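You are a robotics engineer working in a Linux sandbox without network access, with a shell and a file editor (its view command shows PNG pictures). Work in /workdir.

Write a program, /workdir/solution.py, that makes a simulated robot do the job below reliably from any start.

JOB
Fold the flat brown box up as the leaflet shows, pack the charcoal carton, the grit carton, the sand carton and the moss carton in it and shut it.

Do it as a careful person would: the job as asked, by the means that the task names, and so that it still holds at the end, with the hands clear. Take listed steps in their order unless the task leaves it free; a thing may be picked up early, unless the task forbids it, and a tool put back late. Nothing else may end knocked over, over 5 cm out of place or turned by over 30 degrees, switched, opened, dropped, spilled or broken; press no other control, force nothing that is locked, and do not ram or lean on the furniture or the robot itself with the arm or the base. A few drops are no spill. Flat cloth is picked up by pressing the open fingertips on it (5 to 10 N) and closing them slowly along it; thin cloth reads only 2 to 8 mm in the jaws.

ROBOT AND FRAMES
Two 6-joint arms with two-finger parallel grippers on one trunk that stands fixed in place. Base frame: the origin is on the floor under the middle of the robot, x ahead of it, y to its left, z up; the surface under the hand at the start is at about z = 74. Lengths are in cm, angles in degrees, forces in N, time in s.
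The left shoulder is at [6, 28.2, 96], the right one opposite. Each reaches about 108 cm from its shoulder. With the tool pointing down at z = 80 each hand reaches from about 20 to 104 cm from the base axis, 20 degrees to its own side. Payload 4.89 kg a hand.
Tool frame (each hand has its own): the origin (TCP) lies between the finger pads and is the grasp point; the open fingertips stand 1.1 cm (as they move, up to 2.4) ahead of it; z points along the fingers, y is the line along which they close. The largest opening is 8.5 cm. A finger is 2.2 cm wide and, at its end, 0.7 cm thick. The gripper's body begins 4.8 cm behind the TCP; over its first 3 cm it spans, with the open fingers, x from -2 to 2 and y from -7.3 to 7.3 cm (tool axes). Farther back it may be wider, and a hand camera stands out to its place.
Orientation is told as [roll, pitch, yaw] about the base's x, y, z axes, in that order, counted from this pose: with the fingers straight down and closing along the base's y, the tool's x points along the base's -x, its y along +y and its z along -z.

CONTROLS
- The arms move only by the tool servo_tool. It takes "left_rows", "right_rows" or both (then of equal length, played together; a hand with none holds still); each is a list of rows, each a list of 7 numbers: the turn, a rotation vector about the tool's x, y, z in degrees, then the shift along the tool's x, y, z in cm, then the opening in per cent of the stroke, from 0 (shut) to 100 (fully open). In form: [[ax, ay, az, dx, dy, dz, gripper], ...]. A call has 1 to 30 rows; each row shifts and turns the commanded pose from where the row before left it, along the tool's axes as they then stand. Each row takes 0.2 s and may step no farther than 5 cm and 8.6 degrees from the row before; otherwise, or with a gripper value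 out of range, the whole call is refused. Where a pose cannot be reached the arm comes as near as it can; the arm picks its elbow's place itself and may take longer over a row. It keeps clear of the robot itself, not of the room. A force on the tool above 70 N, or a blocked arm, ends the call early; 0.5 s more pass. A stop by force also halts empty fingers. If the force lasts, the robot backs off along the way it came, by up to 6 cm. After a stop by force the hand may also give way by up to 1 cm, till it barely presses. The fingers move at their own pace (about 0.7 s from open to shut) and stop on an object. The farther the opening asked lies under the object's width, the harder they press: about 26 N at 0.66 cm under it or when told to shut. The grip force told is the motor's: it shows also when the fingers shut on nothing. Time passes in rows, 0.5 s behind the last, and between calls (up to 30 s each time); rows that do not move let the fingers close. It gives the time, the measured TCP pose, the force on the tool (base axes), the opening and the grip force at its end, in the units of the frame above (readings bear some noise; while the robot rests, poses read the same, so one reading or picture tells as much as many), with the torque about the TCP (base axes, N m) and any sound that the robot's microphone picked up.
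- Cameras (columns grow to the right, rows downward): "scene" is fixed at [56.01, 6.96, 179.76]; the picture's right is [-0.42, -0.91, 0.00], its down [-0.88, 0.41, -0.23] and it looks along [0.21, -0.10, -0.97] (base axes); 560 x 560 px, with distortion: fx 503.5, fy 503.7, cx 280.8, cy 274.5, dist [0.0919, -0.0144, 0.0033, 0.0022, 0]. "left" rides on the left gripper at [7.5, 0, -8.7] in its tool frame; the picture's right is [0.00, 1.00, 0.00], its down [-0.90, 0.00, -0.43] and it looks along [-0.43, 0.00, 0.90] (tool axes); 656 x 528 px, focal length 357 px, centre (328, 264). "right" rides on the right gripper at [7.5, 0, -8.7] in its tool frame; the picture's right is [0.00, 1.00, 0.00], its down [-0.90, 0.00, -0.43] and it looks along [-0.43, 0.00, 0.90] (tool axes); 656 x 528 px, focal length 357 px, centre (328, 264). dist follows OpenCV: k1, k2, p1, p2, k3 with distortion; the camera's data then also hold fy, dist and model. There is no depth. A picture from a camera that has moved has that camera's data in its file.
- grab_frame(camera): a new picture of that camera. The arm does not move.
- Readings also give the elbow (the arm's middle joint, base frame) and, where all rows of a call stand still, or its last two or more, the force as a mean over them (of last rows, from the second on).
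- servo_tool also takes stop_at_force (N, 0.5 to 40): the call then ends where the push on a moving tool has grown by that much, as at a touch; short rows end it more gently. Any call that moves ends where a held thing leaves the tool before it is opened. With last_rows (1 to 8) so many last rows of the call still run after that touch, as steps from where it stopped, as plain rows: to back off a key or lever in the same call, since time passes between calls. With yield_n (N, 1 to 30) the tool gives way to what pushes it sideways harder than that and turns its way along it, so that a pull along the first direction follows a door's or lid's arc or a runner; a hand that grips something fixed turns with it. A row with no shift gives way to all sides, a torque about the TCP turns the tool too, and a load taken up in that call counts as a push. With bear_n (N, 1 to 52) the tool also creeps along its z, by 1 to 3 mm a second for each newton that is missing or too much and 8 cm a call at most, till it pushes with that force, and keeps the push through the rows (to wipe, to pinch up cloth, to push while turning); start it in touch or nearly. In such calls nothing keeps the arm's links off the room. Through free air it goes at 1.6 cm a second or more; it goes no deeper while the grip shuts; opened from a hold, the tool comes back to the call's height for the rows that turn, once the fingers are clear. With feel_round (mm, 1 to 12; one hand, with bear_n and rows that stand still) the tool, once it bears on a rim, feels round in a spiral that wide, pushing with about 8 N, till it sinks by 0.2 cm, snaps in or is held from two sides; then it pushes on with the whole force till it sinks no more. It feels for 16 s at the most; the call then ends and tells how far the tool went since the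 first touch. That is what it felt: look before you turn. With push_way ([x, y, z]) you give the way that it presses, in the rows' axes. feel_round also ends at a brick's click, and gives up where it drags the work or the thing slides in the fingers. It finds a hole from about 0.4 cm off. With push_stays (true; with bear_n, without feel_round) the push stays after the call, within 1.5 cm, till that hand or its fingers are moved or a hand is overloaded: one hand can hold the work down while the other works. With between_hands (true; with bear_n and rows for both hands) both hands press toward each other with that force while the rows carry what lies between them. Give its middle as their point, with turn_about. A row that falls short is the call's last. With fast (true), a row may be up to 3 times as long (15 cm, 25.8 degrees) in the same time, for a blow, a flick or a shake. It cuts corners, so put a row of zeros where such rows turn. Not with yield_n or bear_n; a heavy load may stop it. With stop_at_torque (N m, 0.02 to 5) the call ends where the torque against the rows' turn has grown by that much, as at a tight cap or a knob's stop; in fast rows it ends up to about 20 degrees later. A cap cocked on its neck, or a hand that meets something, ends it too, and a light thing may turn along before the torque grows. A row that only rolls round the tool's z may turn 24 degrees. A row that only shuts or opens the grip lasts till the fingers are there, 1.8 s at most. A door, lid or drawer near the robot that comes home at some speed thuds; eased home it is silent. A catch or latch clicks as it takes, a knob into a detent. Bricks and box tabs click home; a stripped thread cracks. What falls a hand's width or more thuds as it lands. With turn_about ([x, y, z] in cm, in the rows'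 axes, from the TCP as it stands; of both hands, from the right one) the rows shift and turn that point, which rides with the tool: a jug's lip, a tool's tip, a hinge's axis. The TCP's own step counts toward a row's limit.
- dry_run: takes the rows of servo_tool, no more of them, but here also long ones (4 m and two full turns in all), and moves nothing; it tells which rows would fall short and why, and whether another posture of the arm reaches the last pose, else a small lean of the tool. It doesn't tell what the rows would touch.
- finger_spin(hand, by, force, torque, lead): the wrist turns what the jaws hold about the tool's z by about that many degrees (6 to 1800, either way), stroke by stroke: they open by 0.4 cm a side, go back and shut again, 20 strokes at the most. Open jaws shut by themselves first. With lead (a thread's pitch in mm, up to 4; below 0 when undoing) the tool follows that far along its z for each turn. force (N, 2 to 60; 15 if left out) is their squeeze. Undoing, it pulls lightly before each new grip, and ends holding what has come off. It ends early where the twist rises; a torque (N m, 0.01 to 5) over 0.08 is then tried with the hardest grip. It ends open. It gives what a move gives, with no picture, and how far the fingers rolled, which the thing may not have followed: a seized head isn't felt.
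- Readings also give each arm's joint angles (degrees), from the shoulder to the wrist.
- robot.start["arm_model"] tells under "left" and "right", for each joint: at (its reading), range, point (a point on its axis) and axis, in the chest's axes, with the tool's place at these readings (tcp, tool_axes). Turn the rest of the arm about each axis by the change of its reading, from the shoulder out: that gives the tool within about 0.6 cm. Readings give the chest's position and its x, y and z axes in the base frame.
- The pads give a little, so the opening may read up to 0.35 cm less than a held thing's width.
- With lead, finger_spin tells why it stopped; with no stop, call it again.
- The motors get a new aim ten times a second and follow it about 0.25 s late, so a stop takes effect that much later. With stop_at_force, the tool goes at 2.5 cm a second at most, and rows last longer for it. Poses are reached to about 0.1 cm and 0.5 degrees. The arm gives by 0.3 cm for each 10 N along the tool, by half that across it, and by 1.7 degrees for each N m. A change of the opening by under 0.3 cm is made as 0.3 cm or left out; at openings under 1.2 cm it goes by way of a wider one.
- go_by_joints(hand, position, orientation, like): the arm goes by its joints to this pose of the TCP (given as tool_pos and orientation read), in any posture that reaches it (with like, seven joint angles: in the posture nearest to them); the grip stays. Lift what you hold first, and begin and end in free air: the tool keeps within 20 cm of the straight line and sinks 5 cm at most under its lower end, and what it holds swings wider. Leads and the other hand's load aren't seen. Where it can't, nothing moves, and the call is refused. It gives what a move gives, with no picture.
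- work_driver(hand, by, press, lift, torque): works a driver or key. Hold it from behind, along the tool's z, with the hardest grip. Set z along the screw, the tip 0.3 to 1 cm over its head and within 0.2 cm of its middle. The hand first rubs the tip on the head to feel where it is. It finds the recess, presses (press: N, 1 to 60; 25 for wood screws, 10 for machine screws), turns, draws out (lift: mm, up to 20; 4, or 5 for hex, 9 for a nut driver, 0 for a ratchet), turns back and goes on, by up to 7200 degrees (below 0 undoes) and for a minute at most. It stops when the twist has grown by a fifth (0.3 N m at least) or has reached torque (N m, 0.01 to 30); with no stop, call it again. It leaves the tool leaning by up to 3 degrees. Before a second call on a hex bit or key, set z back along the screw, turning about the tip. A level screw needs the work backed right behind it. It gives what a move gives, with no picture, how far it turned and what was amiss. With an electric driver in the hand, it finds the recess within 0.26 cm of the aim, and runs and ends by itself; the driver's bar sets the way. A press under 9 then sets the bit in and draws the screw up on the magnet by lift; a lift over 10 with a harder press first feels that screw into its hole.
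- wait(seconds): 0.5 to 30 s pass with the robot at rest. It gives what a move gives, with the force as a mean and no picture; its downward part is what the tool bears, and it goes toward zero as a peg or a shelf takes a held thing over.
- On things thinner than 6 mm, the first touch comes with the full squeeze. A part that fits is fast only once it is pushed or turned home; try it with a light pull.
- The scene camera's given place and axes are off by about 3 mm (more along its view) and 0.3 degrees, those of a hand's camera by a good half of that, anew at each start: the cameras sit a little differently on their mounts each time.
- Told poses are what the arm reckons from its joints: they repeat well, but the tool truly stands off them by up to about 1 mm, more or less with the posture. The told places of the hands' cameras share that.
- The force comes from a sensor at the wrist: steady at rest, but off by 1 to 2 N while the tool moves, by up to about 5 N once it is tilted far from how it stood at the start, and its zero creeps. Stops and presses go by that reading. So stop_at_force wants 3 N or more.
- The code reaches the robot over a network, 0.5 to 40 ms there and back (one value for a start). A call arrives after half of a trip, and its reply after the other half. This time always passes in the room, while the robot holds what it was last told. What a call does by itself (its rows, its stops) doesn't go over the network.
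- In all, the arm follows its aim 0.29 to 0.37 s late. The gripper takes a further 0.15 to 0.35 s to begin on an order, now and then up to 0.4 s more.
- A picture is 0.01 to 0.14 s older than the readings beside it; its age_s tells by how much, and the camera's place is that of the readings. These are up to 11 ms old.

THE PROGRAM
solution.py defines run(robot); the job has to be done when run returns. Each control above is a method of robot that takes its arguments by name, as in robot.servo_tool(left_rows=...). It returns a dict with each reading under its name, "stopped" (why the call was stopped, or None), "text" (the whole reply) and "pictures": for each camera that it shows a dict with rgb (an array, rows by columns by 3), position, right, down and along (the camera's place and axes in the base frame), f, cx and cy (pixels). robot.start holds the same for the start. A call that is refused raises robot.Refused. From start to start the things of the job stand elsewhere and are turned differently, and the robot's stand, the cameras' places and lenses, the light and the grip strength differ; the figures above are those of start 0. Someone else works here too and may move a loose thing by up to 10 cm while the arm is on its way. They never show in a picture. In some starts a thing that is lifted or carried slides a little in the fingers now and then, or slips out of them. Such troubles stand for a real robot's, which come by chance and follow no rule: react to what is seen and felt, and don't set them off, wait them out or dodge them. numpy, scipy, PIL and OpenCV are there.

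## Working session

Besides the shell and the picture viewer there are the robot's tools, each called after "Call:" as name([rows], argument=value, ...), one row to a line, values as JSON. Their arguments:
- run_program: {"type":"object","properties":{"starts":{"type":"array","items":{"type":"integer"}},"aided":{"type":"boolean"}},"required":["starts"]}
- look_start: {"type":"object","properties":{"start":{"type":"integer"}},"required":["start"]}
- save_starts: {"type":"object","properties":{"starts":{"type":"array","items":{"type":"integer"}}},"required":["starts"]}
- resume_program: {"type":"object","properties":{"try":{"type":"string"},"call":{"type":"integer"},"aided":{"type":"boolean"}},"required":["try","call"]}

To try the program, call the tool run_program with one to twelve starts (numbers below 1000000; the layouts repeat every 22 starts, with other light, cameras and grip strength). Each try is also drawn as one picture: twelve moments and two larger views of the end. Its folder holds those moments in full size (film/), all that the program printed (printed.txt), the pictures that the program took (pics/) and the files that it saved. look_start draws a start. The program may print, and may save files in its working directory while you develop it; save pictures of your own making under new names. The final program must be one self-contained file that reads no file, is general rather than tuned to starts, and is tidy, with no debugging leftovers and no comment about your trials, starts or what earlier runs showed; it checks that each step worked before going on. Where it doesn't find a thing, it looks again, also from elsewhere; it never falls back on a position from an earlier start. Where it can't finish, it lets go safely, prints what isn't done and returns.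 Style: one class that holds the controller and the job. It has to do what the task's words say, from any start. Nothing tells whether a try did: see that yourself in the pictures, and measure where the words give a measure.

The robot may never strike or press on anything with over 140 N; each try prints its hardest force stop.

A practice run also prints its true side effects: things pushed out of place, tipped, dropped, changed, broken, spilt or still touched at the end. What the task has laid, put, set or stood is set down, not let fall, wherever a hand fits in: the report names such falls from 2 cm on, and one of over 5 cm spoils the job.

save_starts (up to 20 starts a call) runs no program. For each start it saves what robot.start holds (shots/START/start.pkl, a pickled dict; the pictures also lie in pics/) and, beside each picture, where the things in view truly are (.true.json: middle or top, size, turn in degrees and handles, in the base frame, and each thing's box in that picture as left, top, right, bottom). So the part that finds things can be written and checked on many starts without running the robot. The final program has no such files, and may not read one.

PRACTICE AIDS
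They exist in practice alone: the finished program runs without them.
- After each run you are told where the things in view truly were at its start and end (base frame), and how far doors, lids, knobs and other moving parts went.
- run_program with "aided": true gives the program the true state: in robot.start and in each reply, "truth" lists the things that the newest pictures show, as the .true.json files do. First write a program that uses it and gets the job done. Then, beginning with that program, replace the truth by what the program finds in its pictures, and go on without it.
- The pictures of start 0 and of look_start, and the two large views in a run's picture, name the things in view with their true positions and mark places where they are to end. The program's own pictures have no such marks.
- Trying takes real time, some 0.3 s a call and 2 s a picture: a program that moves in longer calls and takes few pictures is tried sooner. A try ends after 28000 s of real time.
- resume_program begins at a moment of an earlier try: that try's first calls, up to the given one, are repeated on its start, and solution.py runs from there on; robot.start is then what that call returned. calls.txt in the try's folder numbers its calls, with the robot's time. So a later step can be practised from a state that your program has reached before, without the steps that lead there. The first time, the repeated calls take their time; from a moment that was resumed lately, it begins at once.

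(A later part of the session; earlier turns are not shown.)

Call:
run_program(starts=[0,7,21], aided=true)

```text
start 0: the program ran to its end; ended at 383 s after 201 calls; force stops 0; side effects: none; picture: runs/056_start0/film.png
truly, at the start (base frame, cm): flat brown box middle [81.8, -15.7, 74.2], turned -174.0 degrees; charcoal carton middle [79.8, 17.4, 75.0], turned 56.0 degrees; flat brown box inside top [81.8, -15.8, 74.3], turned -174.0 degrees; grit carton middle [97.6, 10.4, 75.0], turned -100.0 degrees; sand carton middle [80.7, 7.9, 75.0], turned 39.0 degrees; moss carton middle [68.8, 11.4, 75.0], turned 173.0 degrees; corner post middle [81.8, 36.5, 81.9], turned -90.0 degrees; finial middle [68.2, 33.4, 75.4], turned -90.0 degrees; finial middle [72.8, 33.4, 75.4], turned -90.0 degrees; finial middle [68.2, 38.0, 75.4], turned -90.0 degrees; finial middle [72.8, 38.0, 75.4], turned -90.0 degrees; flat brown box right back ear middle [71.7, -28.0, 74.2], turned to -0.0 degrees (shut 90.0, open 0.0); corner post middle [86.4, 36.5, 81.9], turned -90.0 degrees; flat brown box right side middle [70.5, -16.8, 74.2], turned to -0.0 degrees (shut 90.0, open 0.0); flat brown box right lid wing middle [73.8, -39.1, 74.1], turned to -0.0 degrees (shut 90.0, open 0.0); corner post middle [91.0, 36.5, 81.9], turned -90.0 degrees
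truly, at the end (base frame, cm): flat brown box middle [70.8, -20.5, 74.1], turned -177.0 degrees; charcoal carton middle [79.8, 17.4, 75.0], turned 56.0 degrees; flat brown box inside top [70.8, -20.6, 74.3], turned -177.0 degrees; grit carton middle [97.6, 10.4, 75.0], turned -100.0 degrees; sand carton middle [80.7, 7.9, 75.0], turned 39.0 degrees; moss carton middle [68.8, 11.4, 75.0], turned 173.0 degrees; flat brown box inner wall middle [70.0, -6.3, 78.0], turned to 74.4 degrees (shut 90.0, open 0.0); flat brown box right front ear middle [64.4, -12.4, 77.0], turned to 89.2 degrees (shut 90.0, open 0.0); flat brown box left front ear middle [76.4, -11.9, 77.1], turned to 90.3 degrees (shut 90.0, open 0.0); flat brown box left side middle [79.7, -20.0, 76.8], turned to 83.7 degrees (shut 90.0, open 0.0); flat brown box wall top middle [70.0, -6.3, 75.2], turned to 11.7 degrees (shut 90.0, open 0.0); flat brown box left back ear middle [77.2, -28.6, 77.1], turned to 88.4 degrees (shut 90.0, open 0.0); flat brown box right side middle [61.9, -20.9, 76.8], turned to 85.6 degrees (shut 90.0, open 0.0); flat brown box front wall middle [70.2, -9.2, 74.6], turned to 10.4 degrees (shut 90.0, open 0.0); flat brown box right back ear middle [65.3, -29.2, 77.0], turned to 88.3 degrees (shut 90.0, open 0.0); flat brown box back wall middle [71.4, -31.8, 74.2], turned to 0.0 degrees (shut 90.0, open 0.0)
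truly, parts that move: flat brown box right back ear turns from 90 (shut) to 0 (open) degrees: -0 at the start, -78.9 to 165.5 on the way, 88.3 at the end; flat brown box right side turns from 90 (shut) to 0 (open) degrees: -0 at the start, -0.1 to 161.2 on the way, 85.6 at the end; flat brown box right lid wing turns from 90 (shut) to 0 (open) degrees: -0 at the start, -0 to 0.4 on the way, 0.3 at the end; flat brown box inner wall turns from 90 (shut) to 0 (open) degrees: 0 at the start, 0 to 154.5 on the way, 74.4 at the end; flat brown box lid turns from 90 (shut) to 0 (open) degrees: 0.1 at the start, -0.2 to 0.1 on the way, -0 at the end; flat brown box wall top turns from 90 (shut) to 0 (open) degrees: -0 at the start, -0 to 30.9 on the way, 11.7 at the end; flat brown box back wall turns from 90 (shut) to 0 (open) degrees: -0.1 at the start, -0.1 to 0.3 on the way, 0 at the end; flat brown box front wall turns from 90 (shut) to 0 (open) degrees: 0 at the start, -0.1 to 27.9 on the way, 10.4 at the end
Setback: the front wall did not come up.
Setback: the inner wall did not come down against the front wall.
Setback: the inner wall did not come down against the front wall.
Setback: the inner wall did not come down against the front wall.
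Setback: the inner wall did not come down against the front wall.
Not done: rolling it over till its tabs click, raising the back wall, folding the wings and the flap in, packing the cartons, shutting the lid.

start 7: the program ran to its end; ended at 529 s after 269 calls; force stops 0; side effects: none; picture: runs/056_start7/film.png
truly, at the start (base frame, cm): flat brown box middle [83.4, -17.4, 74.1], turned -164.0 degrees; charcoal carton middle [73.6, 8.0, 75.0], turned -117.0 degrees; flat brown box inside top [83.4, -17.5, 74.3], turned -164.0 degrees; grit carton middle [87.6, 18.1, 75.0], turned -14.0 degrees; sand carton middle [93.6, 7.9, 75.0], turned 78.0 degrees; moss carton middle [72.9, 20.7, 75.0], turned 161.0 degrees; finial middle [73.2, 28.4, 75.4], turned -90.0 degrees; corner post middle [86.8, 31.5, 81.9], turned -90.0 degrees; finial middle [73.2, 33.0, 75.4], turned -90.0 degrees; finial middle [77.8, 28.4, 75.4], turned -90.0 degrees; finial middle [77.8, 33.0, 75.4], turned -90.0 degrees; flat brown box right side middle [72.5, -20.4, 74.1], turned to -0.0 degrees (shut 90.0, open 0.0); corner post middle [91.4, 31.5, 81.9], turned -90.0 degrees; flat brown box right front ear middle [69.5, -9.5, 74.1], turned to -0.0 degrees (shut 90.0, open 0.0); flat brown box right back ear middle [75.5, -31.2, 74.1], turned to 0.0 degrees (shut 90.0, open 0.0); corner post middle [96.0, 31.5, 81.9], turned -90.0 degrees
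truly, at the end (base frame, cm): flat brown box middle [75.1, -10.2, 74.1], turned -174.0 degrees; flat brown box lid middle [75.2, -10.9, 79.7], turned to 90.8 degrees (shut 90.0, open 0.0); flat brown box wall top middle [74.2, -1.9, 79.5], turned to 74.3 degrees (shut 90.0, open 0.0); flat brown box right lid wing middle [67.0, -11.4, 77.6], turned to 90.0 degrees (shut 90.0, open 0.0); flat brown box lid flap middle [74.3, -2.7, 77.7], turned to 88.7 degrees (shut 90.0, open 0.0); flat brown box right side middle [66.5, -11.1, 76.8], turned to 89.4 degrees (shut 90.0, open 0.0); flat brown box back wall middle [76.1, -18.9, 76.8], turned to 87.5 degrees (shut 90.0, open 0.0); flat brown box right back ear middle [70.3, -19.1, 76.8], turned to 89.4 degrees (shut 90.0, open 0.0); flat brown box left lid wing middle [83.2, -9.6, 77.6], turned to 91.1 degrees (shut 90.0, open 0.0); flat brown box inner wall middle [74.2, -2.2, 77.0], turned to 104.6 degrees (shut 90.0, open 0.0); flat brown box front wall middle [74.1, -1.6, 76.8], turned to 89.7 degrees (shut 90.0, open 0.0); flat brown box right front ear middle [68.5, -2.5, 76.8], turned to 89.6 degrees (shut 90.0, open 0.0); flat brown box left side middle [83.7, -9.2, 76.8], turned to 89.4 degrees (shut 90.0, open 0.0); leaflet middle [118.0, -30.7, 87.3], turned -88.0 degrees; finial middle [73.2, 28.4, 75.4], turned -90.0 degrees; finial middle [77.8, 28.4, 75.4], turned -90.0 degrees
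truly, parts that move: flat brown box right side turns from 90 (shut) to 0 (open) degrees: -0 at the start, -0.9 to 161.3 on the way, 89.4 at the end; flat brown box right front ear turns from 90 (shut) to 0 (open) degrees: -0 at the start, -44.1 to 166.9 on the way, 89.6 at the end; flat brown box right back ear turns from 90 (shut) to 0 (open) degrees: 0 at the start, -78.9 to 164.3 on the way, 89.4 at the end; flat brown box right lid wing turns from 90 (shut) to 0 (open) degrees: 0 at the start, 0 to 167.5 on the way, 90 at the end; flat brown box inner wall turns from 90 (shut) to 0 (open) degrees: -0 at the start, -0 to 120.8 on the way, 104.6 at the end; flat brown box wall top turns from 90 (shut) to 0 (open) degrees: -0 at the start, -0 to 80.9 on the way, 74.3 at the end; flat brown box back wall turns from 90 (shut) to 0 (open) degrees: -0 at the start, -0.9 to 91.1 on the way, 87.5 at the end; flat brown box lid turns from 90 (shut) to 0 (open) degrees: 0 at the start, -2.1 to 91.4 on the way, 90.8 at the end
The box is folded, packed and shut.

start 21: the program ran to its end; ended at 354 s after 225 calls; force stops 0; side effects: none; picture: runs/056_start21/film.png
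truly, at the start (base frame, cm): flat brown box middle [81.3, -23.6, 74.1], turned 179.0 degrees; charcoal carton middle [81.1, 16.0, 75.0], turned -110.0 degrees; flat brown box inside top [81.3, -23.7, 74.3], turned 179.0 degrees; grit carton middle [74.2, 5.7, 75.0], turned 140.0 degrees; sand carton middle [101.5, 10.6, 75.0], turned 119.0 degrees; moss carton middle [88.4, 5.2, 75.0], turned -83.0 degrees; corner post middle [81.8, 31.5, 81.9], turned -90.0 degrees; corner post middle [86.4, 31.5, 81.9], turned -90.0 degrees; finial middle [72.8, 28.4, 75.4], turned -90.0 degrees; finial middle [68.2, 28.4, 75.4], turned -90.0 degrees; finial middle [72.8, 33.0, 75.4], turned -90.0 degrees; finial middle [68.2, 33.0, 75.4], turned -90.0 degrees; corner post middle [91.0, 31.5, 81.9], turned -90.0 degrees; flat brown box right side middle [70.0, -23.4, 74.1], turned to -0.0 degrees (shut 90.0, open 0.0); post holder middle [88.7, 31.5, 75.1], turned -90.0 degrees; corner post middle [95.6, 31.5, 81.9], turned -90.0 degrees
truly, at the end (base frame, cm): flat brown box middle [70.2, -22.6, 74.1], turned 179.0 degrees; charcoal carton middle [81.1, 16.0, 75.0], turned -110.0 degrees; flat brown box inside top [70.2, -22.8, 74.3], turned 179.0 degrees; grit carton middle [74.2, 5.7, 75.0], turned 140.0 degrees; sand carton middle [101.5, 10.6, 75.0], turned 119.0 degrees; moss carton middle [88.4, 5.2, 75.0], turned -83.0 degrees; flat brown box inner wall middle [70.3, -9.0, 77.8], turned to 92.4 degrees (shut 90.0, open 0.0); flat brown box left front ear middle [76.3, -14.3, 77.1], turned to 88.7 degrees (shut 90.0, open 0.0); flat brown box wall top middle [70.3, -8.4, 75.2], turned to 8.1 degrees (shut 90.0, open 0.0); flat brown box right front ear middle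 [64.3, -14.2, 77.1], turned to 89.3 degrees (shut 90.0, open 0.0); flat brown box lid middle [69.9, -44.7, 74.1], turned to -0.0 degrees (shut 90.0, open 0.0); flat brown box left lid wing middle [80.1, -45.2, 74.2], turned to 0.3 degrees (shut 90.0, open 0.0); flat brown box front wall middle [70.3, -11.3, 74.6], turned to 10.4 degrees (shut 90.0, open 0.0); flat brown box lid flap middle [69.8, -55.1, 74.2], turned to 0.3 degrees (shut 90.0, open 0.0); flat brown box left back ear middle [76.1, -31.0, 77.1], turned to 90.1 degrees (shut 90.0, open 0.0); flat brown box right back ear middle [64.1, -30.9, 77.1], turned to 89.2 degrees (shut 90.0, open 0.0)
truly, parts that move: flat brown box right side turns from 90 (shut) to 0 (open) degrees: -0 at the start, -0.2 to 161.3 on the way, 84.7 at the end; flat brown box right back ear turns from 90 (shut) to 0 (open) degrees: 0 at the start, -78.8 to 165.8 on the way, 89.2 at the end; flat brown box back wall turns from 90 (shut) to 0 (open) degrees: -0 at the start, -0 to 0.3 on the way, 0 at the end; flat brown box right lid wing turns from 90 (shut) to 0 (open) degrees: 0 at the start, 0 to 0.4 on the way, 0.3 at the end; flat brown box lid turns from 90 (shut) to 0 (open) degrees: 0 at the start, -0.2 to 0 on the way, -0 at the end; flat brown box lid flap turns from 90 (shut) to 0 (open) degrees: 0 at the start, 0 to 0.3 on the way, 0.3 at the end; flat brown box right front ear turns from 90 (shut) to 0 (open) degrees: -0 at the start, -78.9 to 165.6 on the way, 89.3 at the end; flat brown box inner wall turns from 90 (shut) to 0 (open) degrees: -0 at the start, -0 to 154.5 on the way, 92.4 at the end
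Setback: the box and the cartons were not all found.
Setback: the front wall did not come up.
Setback: the inner wall did not come down against the front wall.
Setback: the inner wall did not come down against the front wall.
Setback: the box and the cartons were not all found.
Setback: the box and the cartons were not all found.
Not done: rolling it over till its tabs click, raising the back wall, folding the wings and the flap in, packing the cartons, shutting the lid.
```

```bash
cd /workdir/dev && ls -la && wc -l p*.py && cat mk.sh last.sh cl.sh && cat p1.py p3.py
```

```text
total 15084
drwxr-xr-x 3 agent agent    4096 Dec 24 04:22 .
drwxr-xr-x 8 agent agent    4096 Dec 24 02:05 ..
-rw-r--r-- 1 agent agent  951136 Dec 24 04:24 a.png
-rw-r--r-- 1 agent agent     237 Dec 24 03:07 allmock.sh
-rw-r--r-- 1 agent agent 2947911 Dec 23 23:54 b.png
-rwxr-xr-x 1 agent agent     196 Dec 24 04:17 cl.sh
-rw-r--r-- 1 agent agent    1369 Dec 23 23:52 common.py
-rw-r--r-- 1 agent agent    1285 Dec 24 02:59 data.py
-rw-r--r-- 1 agent agent    2734 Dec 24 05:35 dbg.py
-rw-r--r-- 1 agent agent     433 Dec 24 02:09 ed.py
-rw-r--r-- 1 agent agent    1915 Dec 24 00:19 kin.py
-rwxr-xr-x 1 agent agent     421 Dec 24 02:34 last.sh
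-rw-r--r-- 1 agent agent 1140099 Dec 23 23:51 leaf.png
-rw-r--r-- 1 agent agent 1319585 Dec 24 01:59 m0.png
-rw-r--r-- 1 agent agent 3080424 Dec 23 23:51 m1.png
-rw-r--r-- 1 agent agent 2847652 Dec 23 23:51 m2.png
-rw-r--r-- 1 agent agent 1886659 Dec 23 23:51 m3.png
-rwxr-xr-x 1 agent agent     188 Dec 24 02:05 mk.sh
-rw-r--r-- 1 agent agent    5115 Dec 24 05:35 mock.py
-rw-r--r-- 1 agent agent     604 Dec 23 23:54 mont.py
drwxr-xr-x 2 agent agent    4096 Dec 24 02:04 old
-rw-r--r-- 1 agent agent    4876 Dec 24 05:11 p1.py
-rw-r--r-- 1 agent agent   17932 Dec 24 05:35 p2.py
-rw-r--r-- 1 agent agent    7631 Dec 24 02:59 p3.py
-rw-r--r-- 1 agent agent    4087 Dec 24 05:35 p4.py
-rw-r--r-- 1 agent agent    9467 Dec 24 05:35 p5.py
-rw-r--r-- 1 agent agent   12778 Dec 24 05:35 p6.py
-rw-r--r-- 1 agent agent    4026 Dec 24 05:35 p7.py
-rw-r--r-- 1 agent agent 1080005 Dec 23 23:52 r.png
-rw-r--r-- 1 agent agent    1249 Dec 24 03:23 res.py
-rw-r--r-- 1 agent agent     673 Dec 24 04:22 show.py
-rwxr-xr-x 1 agent agent     331 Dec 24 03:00 sm.sh
-rw-r--r-- 1 agent agent    1140 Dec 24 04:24 t.py
-rw-r--r-- 1 agent agent     565 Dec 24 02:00 tab.py
-rw-r--r-- 1 agent agent    1651 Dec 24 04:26 vt.py
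-rw-r--r-- 1 agent agent     437 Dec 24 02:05 x1.py
-rw-r--r-- 1 agent agent     578 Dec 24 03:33 x2.py
-rw-r--r-- 1 agent agent    1402 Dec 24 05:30 x3.py
  117 p1.py
  291 p2.py
  145 p3.py
   64 p4.py
  160 p5.py
  233 p6.py
   83 p7.py
 1093 total
#!/bin/bash
cd /workdir/dev; cat p1.py p3.py p2.py p4.py $(ls p[5-9].py 2>/dev/null) > ../solution.py; [ -n "$1" ] && cat dbg.py $1 >> ../solution.py; python3 -m py_compile ../solution.py
#!/bin/bash
# last.sh RUN  : compact log
cd /workdir; d=$(ls -d runs/*$1 | sort -V | tail -1); echo $d; sed -E -e 's/ [^ ]*>([^ >]*>[^ >]*) / \1 /; s/work:[0-9]+>//; s/ +/ /g; s/\[ /[/g; s/ \]/]/g; s/ w0.0//g; s/stopped in row ([0-9]+) \(([a-z])[a-z]+ hand\): /STOP\1\2 /; s/the force on the tool changed by as much.*/touch/; s/ LFE=90//;s/ RFE=90//;s/ LS=90//;s/ RS=90//;s/ FW=90//;s/ tilt 0//' $d/log.txt | cut -c1-200
#!/bin/bash
cd /workdir/dev; ./last.sh $1 | sed -E 's/ (LBE|RBE|LFE|RFE|LS|RS)=-?[0-9]+//g; s/[a-z_]+:[0-9]+>//; s/== true \[.*\] -?[0-9]+//; s/ t=[0-9]+//; s/ pin\[[^]]*\]//' | tr '\n' '|'; echo
"""Fold the flat brown box as its leaflet shows, pack the four cartons in it and shut it.

Places on the box are given in the box frame: the origin lies on the table under the middle of
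the box's floor, u points away from the robot, v from the lid to the front wall and z up.
Lengths are in cm, angles in degrees and forces in N.
"""
from itertools import product

import cv2
import numpy as np
from scipy.optimize import linear_sum_assignment
from scipy.spatial.transform import Rotation

TABLE = 74.0
UP = np.array([0.0, 0.0, 1.0])
FRONT, BACK = (0, 1), (0, -1)
HANDS = ("left", "right")
CAMERAS = ("left", "right", "scene")
TOOL_DOWN = np.diag([-1.0, 1.0, -1.0])
STROKE = 8.5
STAY = [(None, None, None)]
SHOULDER = {"left": (6.0, 42.0, 96.0), "right": (6.0, -42.0, 96.0)}
# Balls round a hand's camera, finger links, body and wrist: (middle in the tool frame, radius).
HAND_PARTS = [((8, 0, -9.7), 2.5), ((0, 5.5, -7), 2), ((0, -5.5, -7), 2), ((0, 0, -14), 4.3), ((0, 0, -25), 4.5)]

# The top view that pictures are resampled to: rows run along x, columns along y.
CELL = 0.25
GRID = np.stack(np.meshgrid(np.arange(50, 112, CELL), np.arange(-78, 52, CELL), indexing="ij"), -1)

CARTON = np.array([6.2, 4.4, 2.1])
# Each carton's colour as (blueness, greenness), and its place in the box, in packing order.
CARTON_COLOUR = {"charcoal": (0.05, 0.0), "grit": (0.9, 0.05), "sand": (-1.2, 0.55), "moss": (0.0, 0.5)}
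CARTON_SLOT = {"charcoal": (3.3, -3.8), "grit": (-3.3, -3.8), "sand": (3.3, 3.3), "moss": (-3.3, 3.3)}

# Each panel: the panel it hangs on, the way it points when flat, and its corners as
# (distance that way, place along the crease). The first corner lies on the crease.
CARD, FLUTE = 0.3, 0.76
SIDE = [(8.65, -8.35), (13.95, -8.35), (13.95, 8.35), (8.65, 8.35)]
EAR = np.array([(8.35, 8.95), (14.2, 8.95), (14.2, 12.75), (12.25, 13.8), (8.35, 13.8)])
WALL = [(8.65, -8.7), (13.95, -8.7), (13.95, 8.7), (8.65, 8.7)]
WING = [(8.25, -14.6), (11.2, -16.4), (12.7, -19.7), (12.7, -27.9), (8.25, -29.5)]
PANELS = {
    "floor": (None, FRONT, [(-8.65, -8.65), (8.65, -8.65), (8.65, 8.65), (-8.65, 8.65)]),
    "near side": ("floor", (-1, 0), SIDE),
    "far side": ("floor", (1, 0), SIDE),
    "near back ear": ("near side", BACK, EAR * (1, -1)),
    "far back ear": ("far side", BACK, EAR),
    "near front ear": ("near side", FRONT, EAR * (1, -1)),
    "far front ear": ("far side", FRONT, EAR),
    "front wall": ("floor", FRONT, WALL),
    "wall top": ("front wall", FRONT, [(13.95, -8.4), (14.65, -8.3), (14.65, 8.3), (13.95, 8.4)]),
    "inner wall": ("wall top", FRONT, [(14.65, -8.3), (19.7, -8.1), (19.7, 8.1), (14.65, 8.3)]),
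    "back wall": ("floor", BACK, WALL),
    "lid": ("back wall", BACK, [(13.95, -8.25), (30.25, -8.25), (30.25, 8.25), (13.95, 8.25)]),
    "near wing": ("lid", (-1, 0), WING),
    "far wing": ("lid", (1, 0), WING),
    "flap": ("lid", BACK, [(30.25, -7.7), (34.75, -6.5), (34.75, 6.5), (30.25, 7.7)]),
}
PINCH = -4.5
COVER = ("back wall", "lid", "near wing", "far wing", "flap")
TRAY = tuple(name for name in PANELS if name not in COVER)


def vec(x, y, z=0.0):
    return np.array([x, y, z], float)


def sin(angle):
    return np.sin(np.radians(angle))


def cos(angle):
    return np.cos(np.radians(angle))


def wrap(angle, period=360):
    return (angle + period / 2) % period - period / 2


def turn(axis, angle):
    return Rotation.from_rotvec(np.asarray(axis, float) * angle, degrees=True).as_matrix()


def tool(yaw, lean=0, toward=FRONT):
    """Axes of a tool that points down, is turned by yaw and leans its body toward a direction."""
    return turn((-toward[1], toward[0], 0), lean) @ turn(UP, yaw) @ TOOL_DOWN


def placed(points, place):
    """Points of a thing that stands on the table at place = (x, y, yaw), in the base frame."""
    return np.asarray(points, float) @ turn(UP, place[2]).T + (place[0], place[1], TABLE)


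def apart(a, b):
    """The distance between two places on the table."""
    return np.hypot(a[0] - b[0], a[1] - b[1])


def block(u, v, z=(0.0,)):
    return np.array([(a, b, c) for a in u for b in v for c in z], float)


CARTON_SOLID = block((-0.5, 0.5), (-0.5, 0.5), (0, 1)) * CARTON
# The ways to hold the card down: the hand, its spot and its axes, and from where the other hand looks on.
HOLDS = {
    "floor from the front": ("left", (0, 2), tool(-90, 38), (0, -22, 24), tool(90)),
    "floor from the back": ("right", (0, -3.5), tool(90, 35, BACK), (1, 18, 20), tool(0)),
    "back wall": ("right", (0, -13), tool(90, 30, BACK), (0, 10, 20), tool(0)),
    "lid": ("left", (0, -21.5), tool(0, 42), (0, -33, 20), tool(90)),
}
# Where the fingers work round the front of the flat blank, in the box frame.
FINGER_ROOM = [block((-18, 18), (-10, 16.5)), block((-9.5, 9.5), (0, 21)), block((-3, 3), (0, 24))]


class BoxPacker:
    """The arms' controller, the eyes and the job."""

    def __init__(self, robot):
        self.robot = robot
        self.reading = robot.start
        self.aim = {hand: self.pose(hand) for hand in HANDS}
        self.opening = {hand: float(np.clip(self.width(hand), 0, STROKE)) for hand in HANDS}
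        self.pressing = None
        self.mount_error = {camera: np.zeros(6) for camera in CAMERAS}
        self.box = np.array([80.0, -10.0, 0.0])
        self.creases = {}
        self.clicks = 0
        self.cartons = {}
        self.packed = {}
        self.mat_near = self.mat_left = self.bench = None

    # ------------------------------------------------------------------ moving

    def pose(self, hand):
        axes = Rotation.from_euler("xyz", self.reading[hand + "_orientation"], degrees=True).as_matrix()
        return np.array(self.reading[hand + "_tool_pos"], float), axes @ TOOL_DOWN

    def width(self, hand):
        return self.reading[hand + "_width"]

    def force(self, hand):
        """The force on a tool, in the box's axes."""
        return turn(UP, -self.box[2]) @ self.reading[hand + "_force"]

    @staticmethod
    def tip_length(opening):
        return np.interp(opening, [1.7, 3.4, 4.7, 6.0, 7.2, 8.5], [2.38, 2.3, 2.13, 1.88, 1.52, 1.06])

    def tip(self, hand):
        """The middle of a hand's fingertips, in the box frame."""
        position, axes = self.pose(hand)
        return self.to_box(position + axes[:, 2] * self.tip_length(self.width(hand)))

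    def to_box(self, point):
        return (point - vec(*self.box[:2], TABLE)) @ turn(UP, self.box[2])

    def at(self, point, axes, opening=0.0, facing=None, thick=0.66):
        """The waypoint that puts the fingertips at a point of the box frame.

        With facing, they just touch the plane through the point that faces that way.
        """
        point = vec(*point)
        if facing is not None:
            point = point + vec(*facing) * (abs(axes.T @ vec(*facing)) @ (1.1, thick, 0))
        return placed(point - axes[:, 2] * self.tip_length(opening), self.box), turn(UP, self.box[2]) @ axes, opening

    def over(self, hand, goal, height=10):
        """Waypoints that go up till the fingertips are at that height, across, and down to the goal.

        A wide turn goes by way of the wrist's middle.
        """
        poses = self.aim[hand], goal[:2]
        here, there = (self.within_reach(hand, vec(*p[:2], max(p[2], TABLE + 2.4 + height)), axes) for p, axes in poses)
        yaws = [np.degrees(np.arctan2(-axes[0, 1], axes[1, 1])) for _, axes in poses]
        axes = tool(np.mean(yaws))
        halfway = [(self.within_reach(hand, (here + there) / 2, axes), axes, goal[2])] * int(np.ptp(yaws) > 150)
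        return [(here, None, None), *halfway, (there, *goal[1:]), goal]

    def within_reach(self, hand, position, axes):
        """A position in free air, drawn toward the shoulder as far as the arm needs it to be."""
        inward = vec(*SHOULDER[hand][:2], position[2]) - position
        return position + inward / np.linalg.norm(inward) * 1.2 * max(0, 1.5 - self.spare_reach(hand, position, axes))

    def rows(self, hand, waypoints, step):
        """Rows through (position, axes, opening) waypoints; None keeps a part as it was."""
        (position, axes), opening, rows = self.aim[hand], self.opening[hand], []
        for goal in waypoints:
            target, target_axes, opening = (old if new is None else new for old, new in zip((position, axes, opening), goal))
            spin = Rotation.from_matrix(axes.T @ target_axes).as_rotvec(degrees=True)
            count = max(1, int(np.ceil(max(np.linalg.norm(target - position) / step, np.linalg.norm(spin) / 8.4))))
            shift = (target - position) / count
            for _ in range(count):
                row = [*map(float, spin / count), *map(float, axes.T @ shift), float(100 * opening / STROKE)]
                position, axes = position + shift, axes @ turn(spin, 1 / count)
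                rows.append((row, position, axes, opening))
        return rows

    def move(self, step=4.5, left=None, right=None, **options):
        """Take one hand or both through waypoints. Tells whether they went all the way."""
        plan = {hand: self.rows(hand, way, step) for hand, way in zip(HANDS, (left, right)) if way}
        length = max(map(len, plan.values()))
        for rows in plan.values():
            rows += [([0.0] * 6 + rows[-1][0][6:], *rows[-1][1:])] * (length - len(rows))
        for first in range(0, length, 30):
            part = {hand: rows[first:first + 30] for hand, rows in plan.items()}
            self.reading = self.robot.servo_tool(
                **{hand + "_rows": [row[0] for row in rows] for hand, rows in part.items()}, **options)
            self.clicks += sum(line.count("click") for line in self.reading["text"].splitlines() if "heard" in line)
            arrived = not self.reading["stopped"]
            for hand, rows in part.items():
                _, position, axes, self.opening[hand] = rows[-1]
                give = 0.8 + 0.06 * np.linalg.norm(self.force(hand))
                short = np.linalg.norm(self.pose(hand)[0] - position) > give
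                self.aim[hand] = self.pose(hand) if short or self.reading["stopped"] else (position, axes)
                arrived = arrived and not short
            if not arrived:
                return False
        return True

    def go(self, hand, waypoints, step=4.5, **options):
        """Take a hand through waypoints on which nothing should stop it."""
        if not self.move(step, **{hand: waypoints}, **options):
            raise RuntimeError(f"the {hand} hand was held up ({self.reading['stopped'] or 'out of reach'})")

    def go_both(self, left, right, step=4.5):
        if not self.move(step, left, right):
            raise RuntimeError(f"the hands were held up ({self.reading['stopped'] or 'out of reach'})")

    def press(self, hold):
        """Pin the card to the table with the shut fingertips, and keep it so."""
        hand, spot, axes = HOLDS[hold][:3]
        self.go(hand, self.over(hand, self.at((*spot, 2), axes, facing=UP), 17))
        self.go(hand, [self.at((*spot, 0.6), axes, facing=UP)])
        self.move(**{hand: STAY * 5}, bear_n=35, push_stays=True, push_way=list(map(float, self.aim[hand][1].T @ -UP)))
        self.aim[hand], self.pressing = self.pose(hand), hold
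        if self.force(hand)[2] < 20:
            raise RuntimeError(f"the {hand} hand got no hold on the card")

    def release(self):
        """End a press. The arm has given under it, so it first has to unbend."""
        if self.pressing:
            hand, self.pressing = HOLDS[self.pressing][0], None
            position, axes = self.aim[hand]
            self.aim[hand] = (position - 1.8 * UP, axes)
            self.move(1.2, **{hand: [(position + 6 * UP, None, None)] + STAY})
            self.aim[hand] = self.pose(hand)

    @staticmethod
    def forearm_end(hand, position, axes):
        """Where an arm's forearm ends for a pose of its tool."""
        wrist = position - 24.25 * axes[:, 2]
        x, y = wrist[:2] - SHOULDER[hand][:2]
        offset = 13.7 * np.sign(SHOULDER[hand][1])
        pan = np.degrees(np.arctan2(y, x) + np.arcsin(offset / np.hypot(x, y)))
        aside = vec(-sin(pan), cos(pan))
        link = np.cross(axes[:, 2], aside)
        return wrist - 10 * link / np.linalg.norm(link) + offset * aside

    def spare_reach(self, hand, position, axes):
        """How much farther an arm could stretch than it has to for a pose of its tool."""
        return 81.7 - np.linalg.norm(self.forearm_end(hand, position, axes) - SHOULDER[hand])
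```

```bash
cd /workdir/dev && cat p6.py p7.py
```

```text
    # ------------------------------------------------------------------ folding

    def pull_blank(self):
        """Slide the blank to where both hands reach all of it, its near side over the table's edge."""
        spots = np.array([(-1, 9, 0), (-1, -20, 0)])
        axes = tool(-60, 28, (-0.7, 0.7)), tool(60)
        for _ in range(8):
            if all(abs(self.bench - self.box) < (1.3, 1.8, 3)):
                return
            self.clear_bench()
            # The fingertips slip on the card, so they go farther than it should. It turns
            # only while it slides, so the way bends to the right by as much as it has to turn.
            travel = self.to_box(placed(spots, self.bench)) - spots
            travel *= min(1.25, 18 / np.linalg.norm(travel, axis=1).max())
            bend = turn(UP, -self.box[2]) @ vec(0, -min(6, 1.5 * max(0, abs(self.box[2]) - 2)))
            shares = np.linspace(0, 1, int(np.hypot(np.linalg.norm(travel, axis=1).max(), 2 * bend[1]) / 0.8) + 3)
            steps = [(0, z) for z in (1.5, 0.5, 0)] + [(s, -0.5) for s in shares] + [(1, z) for z in (-0.5, 0.5, 24, 24)]
            ways = [[self.at(spots[i] + (s - 0.1) * travel[i] + (1 - abs(2 * s - 1)) * bend + z * UP, axes[i], facing=UP)
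                     for s, z in steps] for i in (0, 1)]
            self.go_both(*[self.over(hand, way[0]) for hand, way in zip(HANDS, ways)])
            self.go_both(*ways)
            if not self.see_box(self.look(*CAMERAS), spread=35):
                self.find_things()
        raise RuntimeError("the blank could not be slid into reach")

    def pin(self, hold):
        """Hold the card down with one hand while the other finds out exactly where it lies."""
        hand, spot, _, point, view = HOLDS[hold]
        other = HANDS[1 - HANDS.index(hand)]
        for _ in range(4):
            if self.pressing == hold and apart(self.tip(hand), spot) < 1.5:
                return
            self.release()
            self.go(other, self.over(other, self.at(point, view), 20))
            self.press(hold)
            self.see_box(self.look(other, "scene"))
        raise RuntimeError("the box did not stay under the holding hand")

    def inspect(self, hand, v, names):
        """Look from above whether panels that were folded stand as they should."""
        self.go(hand, self.over(hand, self.at((-2, v, 19), tool(0))) + STAY)
        picture = self.look(hand)[0]
        self.see_box([picture])
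        fallen = [name for name in names if not self.stands(picture, name)]
        self.creases.update(dict.fromkeys(fallen, 0))
        if fallen:
            raise RuntimeError(f"the {' and the '.join(fallen)} did not stay up")

    def unfolded(self, names):
        return [name for name in names if self.creases.get(name) != 90]

    def crack(self, hand, crease, out, length, axes, push):
        """Bend a flat panel part of the way up: push on its edge, and let friction carry the edge along."""
        def edge(r, z):
            return self.at(crease + r * out + z * UP, axes, facing=out)

        way = self.over(hand, edge(length + 0.7, 1), 8)
        for harder in (0, 2, 4):
            # The near edges overhang the table, and a push on the far ones bends the arm upward.
            start, depth = {-1: (-0.6, -0.6), 0: (-0.2, -0.2), 1: (-0.2, -0.4)}[out[0]]
            self.go(hand, way + [edge(length + 0.7, z) for z in (0.3, start, start)])
            zero, radius = self.force(hand) @ out, length - 0.03 * push
            for _ in range(6):
                self.go(hand, [edge(radius, depth)] * 2, step=0.4)
                missing, height = push + harder - (self.force(hand) @ out - zero), self.tip(hand)[2]
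                if missing < 2 and height < 0.06:
                    break
                radius -= np.clip(0.045 * missing, 0, 0.5)
                depth -= np.clip(height, 0, 0.3)
            already_up = (self.tip(hand) - crease) @ out < length - 0.6
            self.go(hand, [edge(radius * cos(a), depth + (length - 0.3) * sin(a)) for a in range(4, 57, 4)])
            way = [edge(length + 1, 0.8 * length)]
            if already_up or self.force(hand) @ out - zero > 1.8:
                break
        else:
            raise RuntimeError("a panel's edge could not be lifted")
        # The panel now stands off the table, so the fingertips can take it again from lower down.
        way += [edge(length + 0.8, 0.3)] * 2 + [edge(length * cos(a) + CARD / 2, length * sin(a) - 1.2) for a in (21, 60)]
        self.go(hand, way, step=0.6)

    def fold_over(self, name, along, push, end, dwell, drift=0.0):
        """Fold a flat panel far past upright with the right hand, so that it springs back to upright."""
        _, way, corners = PANELS[name]
        out, length, axes = vec(*way), max(d for d, _ in corners) - corners[0][0], tool(90)
        crease, radius = out * corners[0][0] + vec(0, along), 0.76 * length

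        def on_face(a):
            up_face, normal = out * cos(a) + UP * sin(a), out * sin(a) - UP * cos(a)
            return self.at(crease + vec(0, drift, CARD / 2) + radius * up_face + CARD / 2 * normal, axes, facing=out)

        self.crack("right", crease, out, length, axes, push)
        laying = [on_face(a) for a in np.linspace(90, end, 10)]
        self.go("right", laying + STAY * dwell, step=0.8)
        self.go("right", laying[::-3] + [self.at(crease + 4 * out + vec(0, drift, radius + 0.5), axes, facing=out)], step=2)
        self.creases[name] = 90

    def raise_sides(self):
        sides = ("near side", "far side")
        self.pin("floor from the front")
        for name in self.unfolded(sides):
            self.fold_over(name, along=-1, push=18, end=183, dwell=30)
        self.creases.update({name: -44 for name in PANELS if name.endswith(" ear")})
        self.inspect("right", -17, sides)

    def fold_ear(self, hand, name, lean):
        """Sweep an ear inward round its upright crease, well past square."""
        parent, (_, end), _ = PANELS[name]
        side, axes, way = PANELS[parent][1][0], tool(0, lean, (0, end)), []
        for a in np.linspace(-55, 170, 19):
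            along, normal = vec(-side * sin(a), end * cos(a)), vec(side * cos(a), end * sin(a))
            crease = vec(side * 8.75, end * 8.35, np.interp(a, (40, 90), (1.1, 2.5)))
            point = crease + np.interp(a, (30, 90), (4.8, 4)) * along + CARD / 2 * normal
            way.append(self.at(point, axes, facing=normal, thick=1.25))
        self.go(hand, self.over(hand, way[0], 8))
        self.go(hand, way + STAY * 5, step=1.3)
        self.go(hand, way[:12:-2] + [(way[14][0] + 6 * UP, None, None)], step=2)
        self.creases[name] = 90

    def fold_ears(self):
        for hold, hand, end, lean, lookout in (("floor from the front", "right", "back", 12, -17),
                                               ("floor from the back", "left", "front", 24, 16)):
            ears = self.unfolded((f"far {end} ear", f"near {end} ear"))
            if ears:
                self.pin(hold)
                for name in ears:
                    self.fold_ear(hand, name, lean)
                self.inspect(hand, lookout, ears)

    def raise_front_wall(self):
        """Bend the front wall's free end off the table, lead the whole wall up by it, and push it against the ears."""
        self.pin("floor from the back")
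        self.crack("left", vec(0, 13.95), vec(*FRONT), 5.75, tool(0), 17)
        track = (0, 15.9, 5.2), (0, 14.5, 6.5), (0, 12.9, 7.6), (0, 11, 8.2), (0, 8.5, 8.3), (PINCH, 11, 7.5), (PINCH, 11, 4)
        way = [self.at(point, tool(0), facing=FRONT) for point in track]
        self.go("left", way + [self.at((PINCH, 10.3, 4), tool(0, 18), facing=FRONT)] * 4, step=1)
        zero = self.force("left")[1]
        for v in (8.7, 8.5, 8.3, 8.1):
            self.go("left", [self.at((PINCH, v, 4), tool(0, 18), facing=FRONT)] * 4, step=1)
            if self.force("left")[1] - zero > 2.5:
                self.creases["front wall"] = 90
                return
        raise RuntimeError("the front wall did not come up")

    def roll_front_wall(self):
        """Roll the inner wall down over the ears with one finger while the other backs the front wall."""
        def fork(v, z, lean, opening):
            axes = tool(0, lean)
            return self.at(vec(PINCH, v, z) + axes[:, 1] * opening / 2, axes, opening)

        way = [self.at((PINCH, 8.7, z), tool(0, 18), facing=FRONT) for z in (4, 8.3)]
        way += [fork(9.3, 8.2, 18, opening) for opening in np.linspace(0.4, 3.1, 7)]
        way += [fork(8.55 - 2.3 * sin(a) + 0.3 * cos(a), 5.6 + 2.6 * cos(a), 18, 3.1) for a in range(0, 90, 12)]
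        if not self.pressing:
            # After a setback the wall leans outward, and its inner part may hang over the ears already.
            sprung = [fork(*step) for step in ((10.5, 7.5, 45, 6), (5, 7.5, 40, 5.3), (6.2, 6.2, 32, 3.3))]
            way = sprung if "inner wall" in self.creases else [self.at((PINCH, 17, 3), tool(0, 18))] + way
            self.pin("floor from the back")
            self.go("left", self.over("left", way[0], 13))
        self.move(0.8, left=way + [fork(6.3, 5.4, 22, 3.0)])
        self.creases.update({"wall top": 90, "inner wall": 90})
        for step in ((6.2, 4.4, 12, 2.9), (5.6, 2.6, 0, 3.3), (6, 0.9, 0, 2.8)):
            self.move(0.35, left=[fork(*step)] * 3)
        for v in (7.8, 8.0, 8.2, 8.35, 8.5, 8.65):
            self.move(left=[self.at((PINCH, v, 0.8), tool(0))] * 4)
            if v > 8.1 and self.width("left") < 1.1:
                break
        if not 0.7 < self.width("left") < 1.1:
            raise RuntimeError("the inner wall did not come down against the front wall")

    def make_room_for_lid(self):
        """Slide the box leftward by its pinched front wall, so that both hands can get at the lid."""
        grip = self.tip("left")
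        self.move(left=[self.at(grip, tool(0))])
        self.release()
        self.go("right", self.over("right", self.at((0, -16, 24), tool(90))))
        goal = self.box = self.bench + (0.7, 10, 0)
        self.move(left=[self.at(grip + 0.05 * UP, tool(0))] + STAY, step=1.5)
        if not self.see_box(self.look("right", "scene")) or apart(self.box, goal) > 2.5:
            raise RuntimeError("the box did not come along")

    def lock_tabs(self):
        """Press on the double wall's top while the pinch works its tabs into their slots, till both have clicked."""
        def top(v, z):
            return self.at((6.5, v, z), tool(90, 29, BACK))

        def pinch(*openings):
            for opening in openings:
                self.move(left=[(None, None, opening)] + STAY)

        pinch(1.25)
        self.go("right", [top(-4, 12), top(8, 7.8), top(8, 6.2)])
        for v, z in ((7.55, 4.1), (7.45, 3.6), (7.4, 3.2)):
            self.go("right", [top(v, z)] + STAY * 2, step=0.3)
            pinch(0, 1.25)
        self.move(right=[top(8, 6.5), top(7, 8.5), top(-4, 14)], step=1.2)
        pinch(2.4 if self.clicks >= 2 else 7)
        self.go("left", [(self.aim["left"][0] + 8 * UP, None, None)], step=2)
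        if self.clicks < 2:
            raise RuntimeError("the tabs did not click home")

    def finish_front_wall(self):
        self.roll_front_wall()
        self.make_room_for_lid()
        self.lock_tabs()

    def raise_back_wall(self):
        """Crease the back wall: it stays pinned to the table while the tray is stood up against it."""
        def tray_at(angle, gap=-0.45):
            normal = vec(0, cos(angle), sin(angle))
            point = vec(0, -8.65, CARD / 2) + (17.45 + gap) * normal + 2.5 * vec(0, -sin(angle), cos(angle))
            return self.at(point, tool(0, 30), facing=normal)

        self.pin("back wall")
        self.go("left", [self.at((0, 12, 8), tool(0, 30)), tray_at(0, 1), tray_at(0, 0), tray_at(0)])
        self.go("left", [tray_at(a) for a in range(5, 96, 5)] + STAY * 15)
        stood = self.force("left")[2] > 4
        self.go("left", [tray_at(a) for a in range(90, 44, -5)])
        self.go("left", [tray_at(45, 2), tray_at(45, 8)])
        if not stood:
            raise RuntimeError("the back wall was not creased")
        self.creases["back wall"] = 22

    def fold_wings_and_flap(self):
        self.pin("lid")
        for name in self.unfolded(("near wing", "far wing")):
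            self.fold_over(name, along=-22.5, push=15, end=174, dwell=5, drift=-3)
            self.go("right", [self.at((u, -32, 8), tool(90)) for u in (self.tip("right")[0], 13)])
        for name in self.unfolded(("flap",)):
            self.fold_over(name, along=0, push=15, end=155, dwell=5)
        self.inspect("right", -35, ("near wing", "far wing", "flap"))
        self.release()
        self.go("left", [self.at((0, -10, 20), tool(0, 30))])

    def shut(self):
        """Swing the lid over with the right hand; the left backs the box and then tucks the flap in."""
        def on_end(angle, lean):
            axes = tool(90, lean, BACK)
            end = vec(0, -13.5, 2.3) + 16 * vec(0, -cos(angle), sin(angle))
            return self.at(end + axes @ (1.1, 0, 2), axes)

        def on_lid(angle):
            wall = np.interp(angle, (22, 106, 135, 160), (24, 30, 62, 88))
            crease, normal = vec(0, -8.65 - 5.3 * cos(wall), CARD / 2 + 5.3 * sin(wall)), vec(0, -sin(angle), -cos(angle))
            point = crease + 12 * vec(0, -cos(angle), sin(angle)) + CARD / 2 * normal
            return self.at(point, tool(90, 30, BACK), facing=normal)

        def fence(v, z):
            return self.at((0, v, z), tool(-90, 45), 6.0, facing=FRONT)

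        self.go_both(self.over("left", fence(10.5, 4.5)) + [fence(8.9, 4.5)],
                     self.over("right", self.at((0, -33, 2.5), tool(90)), 18))
        self.go("right", [on_end(*step) for step in ((7, 0), (14, 0), (22, 0), (32, 0), (42, 5), (52, 15), (62, 25))]
                + [on_lid(a) for a in (70, 85, 100)], step=2)
        self.creases.update({"back wall": 45, "lid": 40})
        self.go("right", [on_lid(a) for a in (112, 124, 136, 148, 161.5)], step=1)
        self.go("left", [fence(10.5, 4.5), fence(10.5, 7.5), fence(7.1, 6.9)], step=1)
        self.go("right", [on_lid(168.5)], step=0.5)
        self.go("left", [fence(12, 7.5)])
        self.go("right", [on_lid(a) for a in (175, 182)] + STAY * 25, step=0.5)
        self.go("right", [on_lid(165)], step=0.7)
        self.go_both([self.at((0, 24, 16), tool(-90, 30), 6.0)], [self.at((0, -22, 18), tool(90))])
        pictures = []
        for v in (9, -1):
            self.go("left", self.over("left", self.at((-2, v, 20), tool(0), STROKE), 20) + STAY * 5)
            pictures += self.look("left")
        if self.lid_tilt(pictures) > 3.5:
            raise RuntimeError("the lid did not stay down")

    # ------------------------------------------------------------------ the job

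    def withdraw(self):
        """Leave whatever the hands hold or press where it is, and lift them clear."""
        self.release()
        for hand in HANDS:
            self.move(**{hand: [(None, None, min(STROKE, self.width(hand) + 1.2))] + STAY})
            self.move(**{hand: self.over(hand, (*self.aim[hand], None), 24)[:1]})

    def attempt(self, step):
        """Do a step. After a setback, let go, see where things are now and try again."""
        for again in range(4):
            try:
                if again and self.bench is not None:
                    self.find_things()
                    if not self.creases:
                        self.pull_blank()
                    if "front wall" not in self.creases:
                        self.clear_bench()
                step()
                return True
            except (RuntimeError, self.robot.Refused) as setback:
                print(f"Setback: {setback}.")
                self.withdraw()
        return False

    def work(self):
        steps = [
            ("finding the box and the cartons", self.get_bearings),
            ("sliding the blank into reach", self.pull_blank),
            ("raising the sides", self.raise_sides),
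            ("folding the ears in", self.fold_ears),
            ("raising the front wall", self.raise_front_wall),
            ("rolling it over till its tabs click", self.finish_front_wall),
            ("raising the back wall", self.raise_back_wall),
            ("folding the wings and the flap in", self.fold_wings_and_flap),
            ("packing the cartons", self.pack),
            ("shutting the lid", self.shut),
        ]
        for number, (_, step) in enumerate(steps):
            if not self.attempt(step):
                print(f"Not done: {', '.join(name for name, _ in steps[number:])}.")
                return
        print("The box is folded, packed and shut.")


def run(robot):
    BoxPacker(robot).work()
```

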